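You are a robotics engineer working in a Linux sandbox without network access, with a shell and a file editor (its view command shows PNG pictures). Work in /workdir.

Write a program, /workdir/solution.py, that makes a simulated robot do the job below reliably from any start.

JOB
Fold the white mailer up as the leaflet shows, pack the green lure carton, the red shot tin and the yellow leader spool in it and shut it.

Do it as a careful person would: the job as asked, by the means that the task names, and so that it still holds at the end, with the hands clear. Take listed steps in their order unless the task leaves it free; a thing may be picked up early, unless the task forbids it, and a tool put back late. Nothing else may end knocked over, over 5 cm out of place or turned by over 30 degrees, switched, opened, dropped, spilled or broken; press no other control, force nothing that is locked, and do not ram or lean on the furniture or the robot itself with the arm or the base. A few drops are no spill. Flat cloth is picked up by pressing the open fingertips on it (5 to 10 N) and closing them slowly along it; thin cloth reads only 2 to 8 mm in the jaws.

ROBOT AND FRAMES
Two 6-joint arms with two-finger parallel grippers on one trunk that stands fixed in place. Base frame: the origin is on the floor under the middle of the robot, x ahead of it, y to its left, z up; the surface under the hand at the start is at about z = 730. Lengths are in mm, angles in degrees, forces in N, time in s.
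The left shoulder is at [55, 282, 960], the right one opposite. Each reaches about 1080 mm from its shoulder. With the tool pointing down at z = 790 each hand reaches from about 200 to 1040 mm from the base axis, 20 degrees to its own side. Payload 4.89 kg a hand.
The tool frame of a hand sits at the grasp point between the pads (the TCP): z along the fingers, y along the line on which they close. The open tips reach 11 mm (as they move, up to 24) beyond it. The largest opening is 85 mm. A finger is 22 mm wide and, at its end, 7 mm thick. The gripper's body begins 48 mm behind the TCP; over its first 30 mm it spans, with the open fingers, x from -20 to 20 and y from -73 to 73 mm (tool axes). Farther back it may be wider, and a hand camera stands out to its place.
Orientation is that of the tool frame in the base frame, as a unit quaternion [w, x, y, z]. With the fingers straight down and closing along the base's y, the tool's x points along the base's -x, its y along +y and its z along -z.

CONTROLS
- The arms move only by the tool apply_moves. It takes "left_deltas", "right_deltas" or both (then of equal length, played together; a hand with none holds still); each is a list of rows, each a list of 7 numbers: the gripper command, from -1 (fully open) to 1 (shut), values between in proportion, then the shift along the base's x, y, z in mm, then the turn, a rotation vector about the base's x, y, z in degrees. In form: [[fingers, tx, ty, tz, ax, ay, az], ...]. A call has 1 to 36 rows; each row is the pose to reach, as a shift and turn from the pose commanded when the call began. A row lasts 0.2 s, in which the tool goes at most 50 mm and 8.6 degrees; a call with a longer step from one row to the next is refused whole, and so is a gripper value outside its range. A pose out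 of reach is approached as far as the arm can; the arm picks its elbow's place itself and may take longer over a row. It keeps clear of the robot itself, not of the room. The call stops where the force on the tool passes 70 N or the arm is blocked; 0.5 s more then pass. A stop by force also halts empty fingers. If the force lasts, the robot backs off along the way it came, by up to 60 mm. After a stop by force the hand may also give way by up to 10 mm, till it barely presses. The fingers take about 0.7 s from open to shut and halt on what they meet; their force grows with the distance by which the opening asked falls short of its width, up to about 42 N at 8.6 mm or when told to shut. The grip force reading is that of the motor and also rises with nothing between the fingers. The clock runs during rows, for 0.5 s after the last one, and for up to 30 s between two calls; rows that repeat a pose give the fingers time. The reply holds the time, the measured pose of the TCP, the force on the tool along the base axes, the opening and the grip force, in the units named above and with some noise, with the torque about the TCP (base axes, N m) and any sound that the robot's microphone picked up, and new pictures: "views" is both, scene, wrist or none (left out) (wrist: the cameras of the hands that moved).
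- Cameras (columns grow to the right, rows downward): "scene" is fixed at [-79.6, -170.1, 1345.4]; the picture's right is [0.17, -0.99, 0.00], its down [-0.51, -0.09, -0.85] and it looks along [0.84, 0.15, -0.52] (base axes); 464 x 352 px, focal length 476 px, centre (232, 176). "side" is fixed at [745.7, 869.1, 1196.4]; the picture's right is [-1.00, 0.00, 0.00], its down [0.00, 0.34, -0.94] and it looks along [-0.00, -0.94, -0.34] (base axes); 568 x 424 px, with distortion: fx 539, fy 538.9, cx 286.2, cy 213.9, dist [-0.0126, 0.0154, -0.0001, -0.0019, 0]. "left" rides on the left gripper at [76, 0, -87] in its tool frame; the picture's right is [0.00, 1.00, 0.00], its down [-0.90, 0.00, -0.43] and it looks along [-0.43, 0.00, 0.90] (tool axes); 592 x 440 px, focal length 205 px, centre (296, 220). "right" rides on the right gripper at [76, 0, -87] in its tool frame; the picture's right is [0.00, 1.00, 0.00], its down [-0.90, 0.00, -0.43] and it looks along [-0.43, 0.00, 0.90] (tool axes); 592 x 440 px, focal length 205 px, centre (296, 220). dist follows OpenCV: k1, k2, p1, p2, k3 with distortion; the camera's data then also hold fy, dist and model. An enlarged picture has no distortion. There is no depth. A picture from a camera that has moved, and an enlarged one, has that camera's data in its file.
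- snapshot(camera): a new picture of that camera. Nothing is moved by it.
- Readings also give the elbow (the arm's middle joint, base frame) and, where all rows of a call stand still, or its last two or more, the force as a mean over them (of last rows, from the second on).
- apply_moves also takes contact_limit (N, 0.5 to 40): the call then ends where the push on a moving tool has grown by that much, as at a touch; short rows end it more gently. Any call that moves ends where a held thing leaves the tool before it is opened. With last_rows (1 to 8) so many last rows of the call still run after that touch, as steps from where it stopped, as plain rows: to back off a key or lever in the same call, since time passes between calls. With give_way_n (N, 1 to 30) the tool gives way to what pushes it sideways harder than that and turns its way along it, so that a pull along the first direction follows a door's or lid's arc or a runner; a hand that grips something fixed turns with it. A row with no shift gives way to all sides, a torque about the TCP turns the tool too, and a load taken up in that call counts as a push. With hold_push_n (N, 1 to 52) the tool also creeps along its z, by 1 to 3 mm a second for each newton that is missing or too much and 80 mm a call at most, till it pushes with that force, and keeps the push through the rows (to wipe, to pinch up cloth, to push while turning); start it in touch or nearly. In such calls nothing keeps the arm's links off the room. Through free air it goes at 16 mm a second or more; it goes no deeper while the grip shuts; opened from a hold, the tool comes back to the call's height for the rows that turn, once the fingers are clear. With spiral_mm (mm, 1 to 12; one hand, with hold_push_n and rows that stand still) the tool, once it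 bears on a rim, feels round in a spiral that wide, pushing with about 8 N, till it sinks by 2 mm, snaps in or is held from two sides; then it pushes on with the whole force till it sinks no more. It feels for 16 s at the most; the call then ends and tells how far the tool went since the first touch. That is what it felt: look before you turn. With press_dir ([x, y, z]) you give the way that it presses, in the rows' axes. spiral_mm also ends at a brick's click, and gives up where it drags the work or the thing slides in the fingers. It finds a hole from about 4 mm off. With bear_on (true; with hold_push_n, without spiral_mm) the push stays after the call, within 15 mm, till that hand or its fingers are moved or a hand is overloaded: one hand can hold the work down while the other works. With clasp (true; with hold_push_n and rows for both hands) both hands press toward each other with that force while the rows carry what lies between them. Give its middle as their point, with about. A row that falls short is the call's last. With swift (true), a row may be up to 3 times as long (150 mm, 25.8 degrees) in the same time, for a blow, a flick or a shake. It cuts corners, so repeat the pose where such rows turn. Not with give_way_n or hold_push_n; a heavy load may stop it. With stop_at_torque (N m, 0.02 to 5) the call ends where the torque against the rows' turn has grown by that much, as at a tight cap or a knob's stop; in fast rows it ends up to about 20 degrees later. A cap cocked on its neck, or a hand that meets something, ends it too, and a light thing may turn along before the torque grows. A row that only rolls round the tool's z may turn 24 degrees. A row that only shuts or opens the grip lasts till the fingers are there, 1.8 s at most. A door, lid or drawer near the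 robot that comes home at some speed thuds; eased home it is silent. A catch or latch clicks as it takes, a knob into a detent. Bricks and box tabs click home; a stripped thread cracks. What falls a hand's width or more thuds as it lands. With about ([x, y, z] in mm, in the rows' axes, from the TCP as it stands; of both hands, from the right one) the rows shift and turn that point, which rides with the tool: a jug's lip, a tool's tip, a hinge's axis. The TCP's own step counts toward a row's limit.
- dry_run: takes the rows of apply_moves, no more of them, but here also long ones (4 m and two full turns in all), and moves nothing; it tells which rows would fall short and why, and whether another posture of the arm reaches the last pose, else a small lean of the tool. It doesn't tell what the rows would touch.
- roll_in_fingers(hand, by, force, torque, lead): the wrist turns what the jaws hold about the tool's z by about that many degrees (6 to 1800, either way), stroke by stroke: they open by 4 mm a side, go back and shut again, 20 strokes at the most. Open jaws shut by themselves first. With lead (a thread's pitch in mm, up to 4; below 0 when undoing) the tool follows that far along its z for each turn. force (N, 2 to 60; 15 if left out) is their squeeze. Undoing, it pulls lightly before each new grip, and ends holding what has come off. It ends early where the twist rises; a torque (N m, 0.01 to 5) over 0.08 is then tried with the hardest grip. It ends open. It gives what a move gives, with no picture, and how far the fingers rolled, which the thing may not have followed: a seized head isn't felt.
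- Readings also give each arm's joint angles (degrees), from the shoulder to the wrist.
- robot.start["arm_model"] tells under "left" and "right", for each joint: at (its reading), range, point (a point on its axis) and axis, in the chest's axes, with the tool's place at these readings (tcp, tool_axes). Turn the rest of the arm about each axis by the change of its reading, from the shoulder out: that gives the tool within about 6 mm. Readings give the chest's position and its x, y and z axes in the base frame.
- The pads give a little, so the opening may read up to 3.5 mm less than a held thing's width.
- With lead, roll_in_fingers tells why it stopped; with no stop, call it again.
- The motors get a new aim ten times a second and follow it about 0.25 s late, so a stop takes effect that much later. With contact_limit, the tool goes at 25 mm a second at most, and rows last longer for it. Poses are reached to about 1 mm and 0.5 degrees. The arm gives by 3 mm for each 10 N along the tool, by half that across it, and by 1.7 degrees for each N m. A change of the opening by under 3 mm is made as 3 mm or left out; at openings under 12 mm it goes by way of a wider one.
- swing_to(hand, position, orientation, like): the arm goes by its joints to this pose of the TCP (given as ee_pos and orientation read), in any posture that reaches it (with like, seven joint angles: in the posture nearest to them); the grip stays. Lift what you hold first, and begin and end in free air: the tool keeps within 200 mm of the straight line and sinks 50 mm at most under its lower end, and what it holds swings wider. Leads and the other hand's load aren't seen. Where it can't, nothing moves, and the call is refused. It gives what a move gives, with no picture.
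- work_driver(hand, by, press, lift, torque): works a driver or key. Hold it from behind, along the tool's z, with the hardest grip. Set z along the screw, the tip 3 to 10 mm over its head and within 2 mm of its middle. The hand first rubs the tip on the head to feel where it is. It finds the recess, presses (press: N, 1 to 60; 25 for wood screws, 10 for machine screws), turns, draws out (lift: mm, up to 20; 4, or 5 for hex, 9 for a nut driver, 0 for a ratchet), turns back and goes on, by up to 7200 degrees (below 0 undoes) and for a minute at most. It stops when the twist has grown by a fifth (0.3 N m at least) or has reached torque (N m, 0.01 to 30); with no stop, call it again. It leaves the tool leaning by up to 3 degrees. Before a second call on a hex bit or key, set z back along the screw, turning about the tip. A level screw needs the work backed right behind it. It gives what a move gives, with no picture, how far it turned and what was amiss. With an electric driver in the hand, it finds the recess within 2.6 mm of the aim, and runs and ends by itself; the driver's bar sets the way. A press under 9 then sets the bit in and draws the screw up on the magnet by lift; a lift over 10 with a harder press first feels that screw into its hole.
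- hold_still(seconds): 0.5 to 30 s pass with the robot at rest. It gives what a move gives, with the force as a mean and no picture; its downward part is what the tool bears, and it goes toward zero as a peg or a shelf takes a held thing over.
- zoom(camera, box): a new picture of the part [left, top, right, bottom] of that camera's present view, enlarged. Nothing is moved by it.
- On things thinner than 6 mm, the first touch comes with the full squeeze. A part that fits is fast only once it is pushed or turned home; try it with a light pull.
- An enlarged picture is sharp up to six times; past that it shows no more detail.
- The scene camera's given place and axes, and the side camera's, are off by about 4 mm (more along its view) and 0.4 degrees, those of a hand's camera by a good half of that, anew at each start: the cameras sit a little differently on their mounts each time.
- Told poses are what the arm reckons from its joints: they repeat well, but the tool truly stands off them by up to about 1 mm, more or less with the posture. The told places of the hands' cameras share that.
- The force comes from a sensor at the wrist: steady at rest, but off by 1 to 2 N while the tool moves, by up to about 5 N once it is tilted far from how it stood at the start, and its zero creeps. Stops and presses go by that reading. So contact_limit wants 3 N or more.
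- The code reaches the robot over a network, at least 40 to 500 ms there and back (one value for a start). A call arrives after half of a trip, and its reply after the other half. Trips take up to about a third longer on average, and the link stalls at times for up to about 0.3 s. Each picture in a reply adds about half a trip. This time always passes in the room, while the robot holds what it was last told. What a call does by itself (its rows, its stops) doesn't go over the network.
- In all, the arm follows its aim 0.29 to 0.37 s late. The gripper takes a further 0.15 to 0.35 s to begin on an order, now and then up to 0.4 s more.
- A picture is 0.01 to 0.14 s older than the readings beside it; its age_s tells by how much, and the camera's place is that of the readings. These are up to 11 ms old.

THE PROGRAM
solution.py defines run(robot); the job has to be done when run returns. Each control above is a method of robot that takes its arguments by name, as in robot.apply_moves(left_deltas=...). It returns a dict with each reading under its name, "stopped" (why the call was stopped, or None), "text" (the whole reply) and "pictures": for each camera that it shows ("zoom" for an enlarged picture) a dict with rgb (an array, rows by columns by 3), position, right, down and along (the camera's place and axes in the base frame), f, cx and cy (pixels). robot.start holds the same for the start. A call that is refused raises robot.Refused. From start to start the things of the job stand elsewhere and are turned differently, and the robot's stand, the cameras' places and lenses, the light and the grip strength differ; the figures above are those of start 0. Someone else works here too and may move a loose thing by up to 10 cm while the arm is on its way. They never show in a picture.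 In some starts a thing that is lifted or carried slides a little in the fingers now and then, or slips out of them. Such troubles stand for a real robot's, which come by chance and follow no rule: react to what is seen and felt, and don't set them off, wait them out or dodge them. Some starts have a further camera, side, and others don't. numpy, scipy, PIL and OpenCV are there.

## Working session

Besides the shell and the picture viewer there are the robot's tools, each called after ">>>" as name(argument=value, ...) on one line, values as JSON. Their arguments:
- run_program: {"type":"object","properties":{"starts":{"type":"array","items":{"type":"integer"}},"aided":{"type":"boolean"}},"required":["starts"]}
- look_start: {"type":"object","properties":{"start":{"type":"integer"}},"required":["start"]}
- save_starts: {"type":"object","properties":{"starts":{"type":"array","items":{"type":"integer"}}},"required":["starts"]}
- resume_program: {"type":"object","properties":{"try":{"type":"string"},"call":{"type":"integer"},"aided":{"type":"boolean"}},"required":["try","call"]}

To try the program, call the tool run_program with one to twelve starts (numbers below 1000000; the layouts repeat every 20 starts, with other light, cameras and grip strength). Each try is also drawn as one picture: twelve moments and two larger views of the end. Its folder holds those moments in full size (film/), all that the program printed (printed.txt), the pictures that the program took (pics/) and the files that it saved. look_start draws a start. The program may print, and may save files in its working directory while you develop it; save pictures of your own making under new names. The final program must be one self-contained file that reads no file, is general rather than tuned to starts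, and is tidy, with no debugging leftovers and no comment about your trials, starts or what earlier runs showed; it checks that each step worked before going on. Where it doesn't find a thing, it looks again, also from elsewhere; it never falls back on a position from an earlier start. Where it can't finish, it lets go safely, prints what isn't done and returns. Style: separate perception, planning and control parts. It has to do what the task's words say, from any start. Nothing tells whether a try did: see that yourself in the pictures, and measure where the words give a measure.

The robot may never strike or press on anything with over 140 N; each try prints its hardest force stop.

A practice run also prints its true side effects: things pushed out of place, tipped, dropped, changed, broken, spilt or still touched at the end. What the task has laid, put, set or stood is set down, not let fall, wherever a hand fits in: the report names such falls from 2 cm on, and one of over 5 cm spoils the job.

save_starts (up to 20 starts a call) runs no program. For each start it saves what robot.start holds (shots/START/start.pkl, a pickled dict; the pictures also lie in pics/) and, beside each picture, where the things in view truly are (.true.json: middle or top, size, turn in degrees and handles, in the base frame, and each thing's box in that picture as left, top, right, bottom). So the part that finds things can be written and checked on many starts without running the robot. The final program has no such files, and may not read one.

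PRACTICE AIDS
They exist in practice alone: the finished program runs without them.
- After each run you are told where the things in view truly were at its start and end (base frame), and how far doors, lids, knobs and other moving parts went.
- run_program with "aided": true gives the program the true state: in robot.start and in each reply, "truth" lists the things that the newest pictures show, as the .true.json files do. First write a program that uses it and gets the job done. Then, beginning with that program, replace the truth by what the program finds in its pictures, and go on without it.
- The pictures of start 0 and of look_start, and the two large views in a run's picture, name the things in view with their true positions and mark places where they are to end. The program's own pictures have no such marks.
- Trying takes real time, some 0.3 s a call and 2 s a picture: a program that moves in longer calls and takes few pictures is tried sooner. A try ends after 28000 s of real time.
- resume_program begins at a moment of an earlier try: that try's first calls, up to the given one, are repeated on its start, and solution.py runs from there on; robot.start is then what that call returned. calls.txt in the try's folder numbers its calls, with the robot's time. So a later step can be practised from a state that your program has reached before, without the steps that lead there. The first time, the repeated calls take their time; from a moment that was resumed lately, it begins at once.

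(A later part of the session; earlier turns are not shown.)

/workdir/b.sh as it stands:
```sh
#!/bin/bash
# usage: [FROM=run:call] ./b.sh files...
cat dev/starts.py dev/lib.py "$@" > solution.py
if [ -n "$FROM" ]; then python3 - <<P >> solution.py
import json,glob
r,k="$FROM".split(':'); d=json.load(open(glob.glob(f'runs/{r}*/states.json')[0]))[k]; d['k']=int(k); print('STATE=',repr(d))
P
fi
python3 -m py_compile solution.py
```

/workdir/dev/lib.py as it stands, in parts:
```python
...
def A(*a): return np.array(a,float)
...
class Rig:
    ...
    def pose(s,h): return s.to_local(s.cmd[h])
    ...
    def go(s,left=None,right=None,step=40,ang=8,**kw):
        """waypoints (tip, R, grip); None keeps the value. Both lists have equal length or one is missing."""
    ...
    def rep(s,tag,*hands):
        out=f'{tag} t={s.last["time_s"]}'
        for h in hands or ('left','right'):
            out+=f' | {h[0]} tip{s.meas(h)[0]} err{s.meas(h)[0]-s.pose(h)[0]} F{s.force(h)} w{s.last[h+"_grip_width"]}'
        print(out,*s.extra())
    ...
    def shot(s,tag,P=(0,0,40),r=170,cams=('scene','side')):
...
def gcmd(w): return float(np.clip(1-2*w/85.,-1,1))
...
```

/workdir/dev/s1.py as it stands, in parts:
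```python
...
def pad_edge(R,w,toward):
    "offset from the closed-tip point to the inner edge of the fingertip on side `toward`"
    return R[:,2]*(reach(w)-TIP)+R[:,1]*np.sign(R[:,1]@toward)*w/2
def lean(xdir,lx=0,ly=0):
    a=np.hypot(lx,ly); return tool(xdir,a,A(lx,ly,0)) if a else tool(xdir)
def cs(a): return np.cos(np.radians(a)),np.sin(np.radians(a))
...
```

>>> resume_program(try="032_start6", call=79, aided=true)

```text
start 6: the program ran to its end; ended at 242 s after 25 calls; force stops 0; side effects: none; picture: runs/033_start6/film.png
truly, at the start (base frame, mm): white mailer middle [536.0, -49.0, 731.0], turned -147.0 degrees; green lure carton middle [803.0, 215.0, 738.0], turned -46.0 degrees; white mailer inside top [538.0, -52.0, 733.0], turned -147.0 degrees; red shot tin middle [685.0, 237.0, 738.0], turned -153.0 degrees; yellow leader spool middle [613.0, 178.0, 738.0], turned 153.0 degrees; white mailer lid middle [631.0, -195.0, 731.0], turned to -0.0 degrees (shut 90.0, open 0.0); white mailer right lid wing middle [543.0, -253.0, 731.0], turned to 0.0 degrees (shut 90.0, open 0.0); white mailer back wall middle [584.0, -123.0, 731.0], turned to -0.0 degrees (shut 90.0, open 0.0); white mailer right back ear middle [487.0, -184.0, 731.0], turned to 0.0 degrees (shut 90.0, open 0.0); white mailer tuck flap middle [677.0, -265.0, 731.0], turned to -0.0 degrees (shut 90.0, open 0.0); white mailer left lid wing middle [720.0, -138.0, 731.0], turned to 0.0 degrees (shut 90.0, open 0.0); white mailer right outer wall middle [431.0, -117.0, 731.0], turned to -0.0 degrees (shut 90.0, open 0.0); white mailer left back ear middle [680.0, -59.0, 731.0], turned to 0.0 degrees (shut 90.0, open 0.0); white mailer right wall top middle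 [402.0, -136.0, 731.0], turned to 0.0 degrees (shut 90.0, open 0.0); white mailer right inner wall middle [374.0, -155.0, 731.0], turned to 0.0 degrees (shut 90.0, open 0.0); white mailer left outer wall middle [641.0, 19.0, 731.0], turned to -0.0 degrees (shut 90.0, open 0.0)
truly, at the end (base frame, mm): white mailer middle [468.0, -52.0, 731.0], turned -127.0 degrees; green lure carton middle [467.0, -52.0, 741.0], turned -127.0 degrees; white mailer inside top [471.0, -54.0, 733.0], turned -127.0 degrees; red shot tin middle [466.0, -53.0, 758.0], turned -127.0 degrees; yellow leader spool middle [467.0, -52.0, 774.0], turned 144.0 degrees; white mailer left inner wall middle [532.0, 34.0, 801.0], turned to 47.0 degrees (shut 90.0, open 0.0); white mailer right lid wing middle [476.0, -190.0, 840.0], turned to 0.8 degrees (shut 90.0, open 0.0); white mailer left wall top middle [548.0, 56.0, 782.0], turned to 53.7 degrees (shut 90.0, open 0.0); white mailer left front ear middle [496.0, 39.0, 762.0], turned to 89.2 degrees (shut 90.0, open 0.0); white mailer tuck flap middle [578.0, -135.0, 907.0], turned to 0.6 degrees (shut 90.0, open 0.0); white mailer left outer wall middle [536.0, 40.0, 755.0], turned to 48.0 degrees (shut 90.0, open 0.0); white mailer left lid wing middle [603.0, -22.0, 839.0], turned to 0.1 degrees (shut 90.0, open 0.0); white mailer left back ear middle [547.0, 1.0, 762.0], turned to 89.3 degrees (shut 90.0, open 0.0); white mailer front wall middle [422.0, -18.0, 763.0], turned to 89.8 degrees (shut 90.0, open 0.0); white mailer lid middle [540.0, -106.0, 839.0], turned to -34.1 degrees (shut 90.0, open 0.0); white mailer right wall top middle [413.0, -124.0, 795.0], turned to 86.6 degrees (shut 90.0, open 0.0)
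truly, parts that move: white mailer lid turns from 90 (shut) to 0 (open) degrees: -0 at the start, -34.1 to -0 on the way, -34.1 at the end; white mailer right lid wing turns from 90 (shut) to 0 (open) degrees: 0 at the start, 0 to 0.8 on the way, 0.8 at the end; white mailer back wall turns from 90 (shut) to 0 (open) degrees: -0 at the start, -0 to 88.5 on the way, 88.5 at the end; white mailer right back ear turns from 90 (shut) to 0 (open) degrees: 0 at the start, 0 to 0 on the way, 0 at the end; white mailer tuck flap turns from 90 (shut) to 0 (open) degrees: -0 at the start, -0 to 0.6 on the way, 0.6 at the end; white mailer left lid wing turns from 90 (shut) to 0 (open) degrees: 0 at the start, 0 to 0.1 on the way, 0.1 at the end; white mailer right outer wall turns from 90 (shut) to 0 (open) degrees: -0 at the start, -0 to 90.3 on the way, 89.6 at the end; white mailer left back ear turns from 90 (shut) to 0 (open) degrees: 0 at the start, -22.3 to 170.7 on the way, 89.3 at the end
down t=176.7 | l tip[-83.9   0.4  24.1] err[-0.2  0.4  2. ] F[-0.7 -1.9  5.3] w23.5 | r tip[90.6 -0.2 30. ] err[ 0.6 -0.2  0. ] F[ 1.  -0.1 -0.7] w9.5
shut t=178.9 | l tip[-87.6   0.8  24.9] err[2.4 0.8 3.9] F[ 4.9 -2.1 10.1] w19.5 | r tip[88.6  0.1 30. ] err[-1.4  0.1  0. ] F[-5.7  0.3 -3.2] w9.5
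click t=184.8 | l tip[-90.1   0.   79.9] err[-0.1  0.  -0.1] F[-0.2 -0.5 -0.1] w0.0 | r tip[90.4  0.  30.1] err[0.4 0.  0.1] F[ 0.2  0.7 -0.7] w9.5
    sides M[-1.   0.8  2. ] yaw-0 tilt0 BW=88 FW=90 LFE=89 LIW=47 LWT=54 Lid=-34 RFE=90 RIW=93 RLW=1 ROW=90 RWT=88
[-415.7  107.9    0. ] 80.95529736432565
grip t=196.5 | l tip[-415.8  108.6    7.7] err[-0.1  0.7  0.7] F[-0.5 -0.2  0.3] w35.2
set t=201.6 | l tip[ 0.2  0.1 10.7] err[0.2 0.1 0.7] F[ 0.  -0.4  0.3] w35.2
    carton M[-1.   0.8  1. ] yaw-0 tilt0 BW=88 FW=90 LBE=89 LFE=89 LIW=47 LOW=48 Lid=-34 RFE=90 RIW=93 ROW=90 RWT=87
open t=205.4 | l tip[ 0.2 -0.  10.7] err[ 0.2 -0.   0.7] F[ 0.2 -0.7  0.2] w42.0
[-362.4    0.4    0. ] -26.044702635674355
grip t=213.8 | l tip[-362.6    0.8    4.4] err[-0.3  0.3  0.4] F[ 0.4 -0.1 -0.1] w44.0
set t=218.7 | l tip[ 0.6  0.4 24.7] err[0.6 0.4 0.7] F[ 0. -1.  1.] w44.0
    tin M[-1.   0.8  1. ] yaw-0 tilt0 BW=88 FW=90 LBE=89 LFE=89 LIW=47 LOW=48 Lid=-34 RFE=90 RIW=93 ROW=90 RWT=87
open t=221.7 | l tip[ 0.6  0.2 24.6] err[0.6 0.2 0.6] F[-0.8 -0.8  0.4] w50.0
grip t=229.2 | l tip[-271.7  -28.1    2.9] err[ 0.5 -0.   0.3] F[-1.2 -0.6  0. ] w52.0
set t=233.4 | l tip[ 0.2 -0.5 39.5] err[ 0.2 -0.5  0.9] F[-0.8 -1.  -0.1] w52.0
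    spool M[-1.   0.8  1. ] yaw-0 tilt0 BW=88 FW=90 LBE=89 LFE=89 LIW=47 LOW=48 Lid=-34 RFE=90 RIW=93 ROW=90 RWT=87
open t=236.3 | l tip[ 0.2 -0.4 38.4] err[ 0.2 -0.4 -0.2] F[-0.3 -0.6  0.6] w58.5
    packed M[-1.   0.8  1. ] yaw-0 tilt0 FW=90 LBE=89 LFE=89 LIW=47 LOW=48 LWT=54 Lid=-34 RLW=1 RWT=87 TF=1
```

```bash
cd /workdir && cat > dev/e1.py <<'E'
def main(s):
    h='left'; sg=-1; u=sg*X
    R=lean(-Y,0,0); z0=s.pose(h)[0][2]
    def jaw(xi,z,w,l=0):
        R=lean(-Y,sg*l,0); return A(sg*xi,0,z)-pad_edge(R,w,-u),R,gcmd(w)
    def st(t,W): s.go(**{h:W},step=12); s.rep(t,h); s.shot(t,(sg*80,0,40),100,('scene',))
    st('a',[jaw(49,z0,w) for w in (8,16,24,32,40,48,56,62,66,66)]+[jaw(50,56,66)]+[jaw(*k) for k in ((50,55,60),(50,54,53),(50,52,46),(51,45,45),(52,38,43.5),(56,32,39.5),(60,28,35.5),(60,28,35.5))])
    st('b',[jaw(66,28,29.5),jaw(72,28,23.5),jaw(72,28,23.5)])
    st('c',[jaw(78,28,17.5)]*3)
    st('d',[jaw(82,28,13.5)]*3)
    st('e',[(A(sg*90,0,28),R,1)]*3)
    st('f',[(None,R,gcmd(20))]*3)
    st('g',[(A(sg*90,0,80),),(None,R,1),(None,R,1),(A(sg*90,0,68),),(A(sg*90,0,61),)]+[(A(sg*90,0,55),)]*3+[(A(sg*90,0,80),)])
E
FROM=032:79 ./b.sh dev/s[1-5].py dev/e1.py
```

```text
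(no output)
```

>>> resume_program(try="032_start6", call=79, aided=true)

```text
start 6: the program ran to its end; ended at 199 s after 15 calls; force stops 0; side effects: order box right side is still touched; order box right inner is still touched; order box left inner is still touched; picture: runs/034_start6/film.png
truly, at the start (base frame, mm): white mailer middle [536.0, -49.0, 731.0], turned -147.0 degrees; green lure carton middle [803.0, 215.0, 738.0], turned -46.0 degrees; white mailer inside top [538.0, -52.0, 733.0], turned -147.0 degrees; red shot tin middle [685.0, 237.0, 738.0], turned -153.0 degrees; yellow leader spool middle [613.0, 178.0, 738.0], turned 153.0 degrees; white mailer lid middle [631.0, -195.0, 731.0], turned to -0.0 degrees (shut 90.0, open 0.0); white mailer right lid wing middle [543.0, -253.0, 731.0], turned to 0.0 degrees (shut 90.0, open 0.0); white mailer back wall middle [584.0, -123.0, 731.0], turned to -0.0 degrees (shut 90.0, open 0.0); white mailer right back ear middle [487.0, -184.0, 731.0], turned to 0.0 degrees (shut 90.0, open 0.0); white mailer tuck flap middle [677.0, -265.0, 731.0], turned to -0.0 degrees (shut 90.0, open 0.0); white mailer left lid wing middle [720.0, -138.0, 731.0], turned to 0.0 degrees (shut 90.0, open 0.0); white mailer right outer wall middle [431.0, -117.0, 731.0], turned to -0.0 degrees (shut 90.0, open 0.0); white mailer left back ear middle [680.0, -59.0, 731.0], turned to 0.0 degrees (shut 90.0, open 0.0); white mailer right wall top middle [402.0, -136.0, 731.0], turned to 0.0 degrees (shut 90.0, open 0.0); white mailer right inner wall middle [374.0, -155.0, 731.0], turned to 0.0 degrees (shut 90.0, open 0.0); white mailer left outer wall middle [641.0, 19.0, 731.0], turned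 to -0.0 degrees (shut 90.0, open 0.0)
truly, at the end (base frame, mm): white mailer middle [468.0, -52.0, 732.0], turned -127.0 degrees; green lure carton middle [803.0, 215.0, 738.0], turned -46.0 degrees; white mailer inside top [471.0, -54.0, 733.0], turned -127.0 degrees; red shot tin middle [685.0, 237.0, 738.0], turned -153.0 degrees; yellow leader spool middle [608.0, 182.0, 738.0], turned 144.0 degrees; white mailer right wall top middle [414.0, -124.0, 795.0], turned to 87.8 degrees (shut 90.0, open 0.0); white mailer right inner wall middle [415.0, -122.0, 764.0], turned to 92.7 degrees (shut 90.0, open 0.0); white mailer right outer wall middle [411.0, -127.0, 764.0], turned to 89.6 degrees (shut 90.0, open 0.0); white mailer right front ear middle [388.0, -105.0, 762.0], turned to 89.5 degrees (shut 90.0, open 0.0); white mailer left inner wall middle [531.0, 32.0, 799.0], turned to 47.5 degrees (shut 90.0, open 0.0); white mailer right back ear middle [439.0, -143.0, 763.0], turned to 89.5 degrees (shut 90.0, open 0.0); white mailer left wall top middle [548.0, 55.0, 782.0], turned to 58.2 degrees (shut 90.0, open 0.0); white mailer left back ear middle [547.0, 1.0, 762.0], turned to 89.4 degrees (shut 90.0, open 0.0); white mailer left front ear middle [496.0, 39.0, 762.0], turned to 89.1 degrees (shut 90.0, open 0.0); white mailer left outer wall middle [536.0, 39.0, 755.0], turned to 48.6 degrees (shut 90.0, open 0.0); white mailer left lid wing middle [603.0, -22.0, 839.0], turned to 0.1 degrees (shut 90.0, open 0.0)
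truly, parts that move: white mailer lid turns from 90 (shut) to 0 (open) degrees: -0 at the start, -0 to -0 on the way, -0 at the end; white mailer right lid wing turns from 90 (shut) to 0 (open) degrees: 0 at the start, 0 to 0 on the way, 0 at the end; white mailer back wall turns from 90 (shut) to 0 (open) degrees: -0 at the start, -0 to -0 on the way, -0 at the end; white mailer right back ear turns from 90 (shut) to 0 (open) degrees: 0 at the start, 0 to 89.5 on the way, 89.5 at the end; white mailer tuck flap turns from 90 (shut) to 0 (open) degrees: -0 at the start, -0 to -0 on the way, -0 at the end; white mailer left lid wing turns from 90 (shut) to 0 (open) degrees: 0 at the start, 0 to 0.1 on the way, 0.1 at the end; white mailer right outer wall turns from 90 (shut) to 0 (open) degrees: -0 at the start, -0 to 89.6 on the way, 89.6 at the end; white mailer left back ear turns from 90 (shut) to 0 (open) degrees: 0 at the start, 0 to 92.9 on the way, 89.4 at the end
   LEFT TOOL row 21 stopped in row 21 (left hand): the held thing left the tool; the commanded pose is now the measured one
a t=178.1 | l tip[-77.7   0.3  28.4] err[0.1 0.3 1.3] F[-0.6 -0.6  2.6] w36.5
    a M[-1.   0.8  2. ] yaw-0 tilt0 FW=90 LBE=92 LFE=90 LIW=43 LOW=90 LWT=98 RBE=90 RFE=90 RIW=93 ROW=90 RWT=88
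b t=180.6 | l tip[-83.7   0.   28. ] err[ 0.1  0.  -0.1] F[-2.2 -0.9  1.6] w22.8
    b M[-0.4 -0.   2. ] yaw-0 tilt0 FW=90 LBE=92 LFE=90 LIW=60 LOW=90 LWT=98 RBE=90 RFE=90 RIW=93 ROW=90 RWT=88
c t=183.7 | l tip[-86.   -0.1  28.9] err[ 0.7 -0.1  0.6] F[ 2.2 -0.1  2.1] w20.8
    c M[-1.8  0.2  2. ] yaw-0 tilt0 FW=90 LBE=89 LFE=90 LIW=66 LOW=89 LWT=96 RBE=90 RFE=90 RIW=93 ROW=90 RWT=88
d t=186.9 | l tip[-87.3  -0.1  29.3] err[ 1.4 -0.1  0.9] F[ 4.6 -0.4  2.8] w19.2
    d M[-1.8  0.2  2. ] yaw-0 tilt0 FW=90 LBE=89 LFE=90 LIW=76 LOW=89 LWT=89 RBE=90 RFE=90 RIW=93 ROW=90 RWT=88
e t=189.5 | l tip[-88.2  -0.1  29.6] err[ 1.8 -0.1  1.6] F[5.2 0.2 3.4] w18.5
    e M[-1.8  0.2  2. ] yaw-0 tilt0 FW=90 LBE=89 LFE=90 LIW=81 LOW=89 LWT=86 RBE=90 RFE=90 RIW=93 ROW=90 RWT=88
f t=192.8 | l tip[-88.   -0.1  29.7] err[ 2.  -0.1  1.7] F[ 1.9 -0.5  0.2] w20.5
    f M[-1.   0.8  2. ] yaw-0 tilt0 FW=90 LBE=89 LFE=89 LIW=84 LOW=89 LWT=82 RBE=90 RFE=90 RIW=93 ROW=90 RWT=88
g t=198.4 | l tip[-90.1   0.4  80.2] err[-0.1  0.4  0.2] F[-0.9 -0.4  0.3] w0.0
    g M[-1.   0.8  2. ] yaw-0 tilt0 FW=90 LBE=89 LFE=89 LIW=48 LOW=49 LWT=58 RBE=90 RFE=90 RIW=93 ROW=90 RWT=88
```

```bash
cd /workdir && cat > dev/e1.py <<'E'
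def main(s):
    h='left'; sg=-1; u=sg*X
    R=lean(-Y,0,0); z0=s.pose(h)[0][2]
    def jaw(xi,z,l=0,w=None,sq=0):
        c,s_=cs(l); w=w or (95-xi+min(37,66-z)*s_)/c
        R=lean(-Y,-sg*l,0); return A(sg*xi,0,z)-pad_edge(R,w,-u),R,gcmd(max(w-sq,0))
    def st(t,W): s.go(**{h:W},step=12); s.rep(t,h); print('   ',s.last[h+'_gripper_force']); s.shot(t,(sg*80,0,40),100,('scene',))
    st('a',[jaw(49,z0,0,w) for w in (8,16,24,32,40,48,56,62,66,66)]+[jaw(50,56,0,66),jaw(50,55,0,60),jaw(50,54,0,53)]+[jaw(*k) for k in ((50,52,0),(51,45,3),(52,38,6),(56,32,10),(61,27,10),(61,27,10))])
    st('b',[jaw(67,25,10),jaw(72,25,10),jaw(72,25,10)])
    st('c',[jaw(77,26,9,sq=3)]*3)
    st('d',[jaw(81,27,5,sq=6)]*3)
    st('e',[(A(sg*90,0,28),R,1)]*3)
    st('f',[(None,R,gcmd(20))]*3)
    st('g',[(A(sg*90,0,80),),(None,R,1),(None,R,1),(A(sg*90,0,68),),(A(sg*90,0,61),)]+[(A(sg*90,0,55),)]*3+[(A(sg*90,0,80),)])
E
FROM=032:79 ./b.sh dev/s[1-5].py dev/e1.py
```

```text
(no output)
```

>>> resume_program(try="032_start6", call=79, aided=true)

```text
start 6: the program ran to its end; ended at 198 s after 15 calls; force stops 0; side effects: order box right side is still touched; order box right inner is still touched; picture: runs/035_start6/film.png
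truly, at the start (base frame, mm): white mailer middle [536.0, -49.0, 731.0], turned -147.0 degrees; green lure carton middle [803.0, 215.0, 738.0], turned -46.0 degrees; white mailer inside top [538.0, -52.0, 733.0], turned -147.0 degrees; red shot tin middle [685.0, 237.0, 738.0], turned -153.0 degrees; yellow leader spool middle [613.0, 178.0, 738.0], turned 153.0 degrees; white mailer lid middle [631.0, -195.0, 731.0], turned to -0.0 degrees (shut 90.0, open 0.0); white mailer right lid wing middle [543.0, -253.0, 731.0], turned to 0.0 degrees (shut 90.0, open 0.0); white mailer back wall middle [584.0, -123.0, 731.0], turned to -0.0 degrees (shut 90.0, open 0.0); white mailer right back ear middle [487.0, -184.0, 731.0], turned to 0.0 degrees (shut 90.0, open 0.0); white mailer tuck flap middle [677.0, -265.0, 731.0], turned to -0.0 degrees (shut 90.0, open 0.0); white mailer left lid wing middle [720.0, -138.0, 731.0], turned to 0.0 degrees (shut 90.0, open 0.0); white mailer right outer wall middle [431.0, -117.0, 731.0], turned to -0.0 degrees (shut 90.0, open 0.0); white mailer left back ear middle [680.0, -59.0, 731.0], turned to 0.0 degrees (shut 90.0, open 0.0); white mailer right wall top middle [402.0, -136.0, 731.0], turned to 0.0 degrees (shut 90.0, open 0.0); white mailer right inner wall middle [374.0, -155.0, 731.0], turned to 0.0 degrees (shut 90.0, open 0.0); white mailer left outer wall middle [641.0, 19.0, 731.0], turned to -0.0 degrees (shut 90.0, open 0.0)
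truly, at the end (base frame, mm): white mailer middle [468.0, -52.0, 732.0], turned -127.0 degrees; green lure carton middle [803.0, 215.0, 738.0], turned -46.0 degrees; white mailer inside top [471.0, -54.0, 733.0], turned -127.0 degrees; red shot tin middle [685.0, 237.0, 738.0], turned -153.0 degrees; yellow leader spool middle [608.0, 182.0, 738.0], turned 144.0 degrees; white mailer right wall top middle [414.0, -124.0, 795.0], turned to 87.9 degrees (shut 90.0, open 0.0); white mailer right inner wall middle [416.0, -121.0, 764.0], turned to 92.6 degrees (shut 90.0, open 0.0); white mailer right outer wall middle [412.0, -127.0, 763.0], turned to 89.6 degrees (shut 90.0, open 0.0); white mailer right front ear middle [388.0, -105.0, 762.0], turned to 89.5 degrees (shut 90.0, open 0.0); white mailer right back ear middle [439.0, -143.0, 763.0], turned to 89.5 degrees (shut 90.0, open 0.0); white mailer left inner wall middle [528.0, 28.0, 792.0], turned to 63.6 degrees (shut 90.0, open 0.0); white mailer left wall top middle [547.0, 54.0, 784.0], turned to 55.6 degrees (shut 90.0, open 0.0); white mailer left back ear middle [548.0, 1.0, 762.0], turned to 89.2 degrees (shut 90.0, open 0.0); white mailer left front ear middle [497.0, 39.0, 762.0], turned to 88.9 degrees (shut 90.0, open 0.0); white mailer left outer wall middle [536.0, 39.0, 756.0], turned to 51.3 degrees (shut 90.0, open 0.0); white mailer left lid wing middle [603.0, -22.0, 839.0], turned to 0.1 degrees (shut 90.0, open 0.0)
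truly, parts that move: white mailer lid turns from 90 (shut) to 0 (open) degrees: -0 at the start, -0 to -0 on the way, -0 at the end; white mailer right lid wing turns from 90 (shut) to 0 (open) degrees: 0 at the start, 0 to 0.8 on the way, 0.8 at the end; white mailer back wall turns from 90 (shut) to 0 (open) degrees: -0 at the start, -0 to -0 on the way, -0 at the end; white mailer right back ear turns from 90 (shut) to 0 (open) degrees: 0 at the start, 0 to 89.5 on the way, 89.5 at the end; white mailer tuck flap turns from 90 (shut) to 0 (open) degrees: -0 at the start, -0 to -0 on the way, -0 at the end; white mailer left lid wing turns from 90 (shut) to 0 (open) degrees: 0 at the start, 0 to 0.1 on the way, 0.1 at the end; white mailer right outer wall turns from 90 (shut) to 0 (open) degrees: -0 at the start, -0 to 89.6 on the way, 89.6 at the end; white mailer left back ear turns from 90 (shut) to 0 (open) degrees: 0 at the start, 0 to 92.9 on the way, 89.2 at the end
a t=176.3 | l tip[-81.2   0.5  30.1] err[0.3 0.5 1.1] F[0.  0.1 1.8] w41.5
    0.7
    a M[-1.   0.8  2. ] yaw-0 tilt0 FW=90 LBE=92 LFE=90 LIW=44 LOW=90 LWT=98 RBE=90 RFE=90 RIW=93 ROW=90 RWT=88
   LEFT TOOL row 3 stopped in row 3 (left hand): the held thing left the tool; the commanded pose is now the measured one
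b t=180.0 | l tip[-86.4   0.4  27.8] err[0.4 0.4 0.6] F[ 1.2 -1.3  1.9] w30.0
    0.5
    b M[-1.   0.8  2. ] yaw-0 tilt0 FW=90 LBE=91 LFE=90 LIW=59 LOW=90 LWT=99 RBE=90 RFE=90 RIW=93 ROW=90 RWT=88
c t=182.5 | l tip[-88.1   0.8  28.4] err[0.8 0.8 0.5] F[3.7 0.1 3. ] w24.8
    12.4
    c M[-1.8  0.2  2. ] yaw-0 tilt0 FW=90 LBE=90 LFE=90 LIW=77 LOW=90 LWT=87 RBE=90 RFE=90 RIW=93 ROW=90 RWT=88
d t=184.9 | l tip[-89.7   0.8  29.5] err[-0.1  0.8  1.4] F[ 0.1 -1.4  3.4] w14.8
    13.3
    d M[-1.   0.8  2. ] yaw-0 tilt0 FW=90 LBE=90 LFE=90 LIW=104 LOW=90 LWT=70 RBE=90 RFE=90 RIW=93 ROW=90 RWT=88
e t=188.2 | l tip[-90.7   0.6  29.6] err[-0.7  0.6  1.6] F[ 0.4 -2.3  5.2] w9.2
    24.4
    e M[-1.   0.8  2. ] yaw-0 tilt0 FW=90 LBE=90 LFE=90 LIW=114 LOW=90 LWT=66 RBE=90 RFE=90 RIW=93 RLW=1 ROW=90 RWT=88
f t=191.6 | l tip[-90.6   0.5  29.7] err[-0.6  0.5  1.7] F[ 1.1 -0.4  0.3] w20.5
    0.3
    f M[-1.   0.8  2. ] yaw-0 tilt0 LBE=90 LFE=90 LIW=98 LOW=89 LWT=71 RBE=90 RFE=90 RIW=93 RLW=1 ROW=90 RWT=88
g t=197.4 | l tip[-90.2   0.7  80. ] err[-0.2  0.7  0. ] F[-0.5 -0.1 -0.1] w0.0
    26.3
    g M[-1.   0.8  2. ] yaw-0 tilt0 LBE=89 LFE=89 LIW=64 LOW=51 LWT=56 RBE=90 RFE=90 RIW=93 RLW=1 ROW=90 RWT=88
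```

```bash
cd /workdir && ls && cat b.sh && wc -l dev/*.py
```

```text
__pycache__
b.sh
dev
pics
runs
shots
solution.py
start0
tmp
#!/bin/bash
# usage: [FROM=run:call] ./b.sh files...
cat dev/starts.py dev/lib.py "$@" > solution.py
if [ -n "$FROM" ]; then python3 - <<P >> solution.py
import json,glob
r,k="$FROM".split(':'); d=json.load(open(glob.glob(f'runs/{r}*/states.json')[0]))[k]; d['k']=int(k); print('STATE=',repr(d))
P
fi
python3 -m py_compile solution.py
   14 dev/e1.py
   19 dev/e2.py
  149 dev/lib.py
   13 dev/mkstarts.py
   47 dev/model.py
   79 dev/s1.py
   69 dev/s2.py
   46 dev/s3.py
   18 dev/s4.py
    9 dev/s5.py
    1 dev/starts.py
  464 total
```

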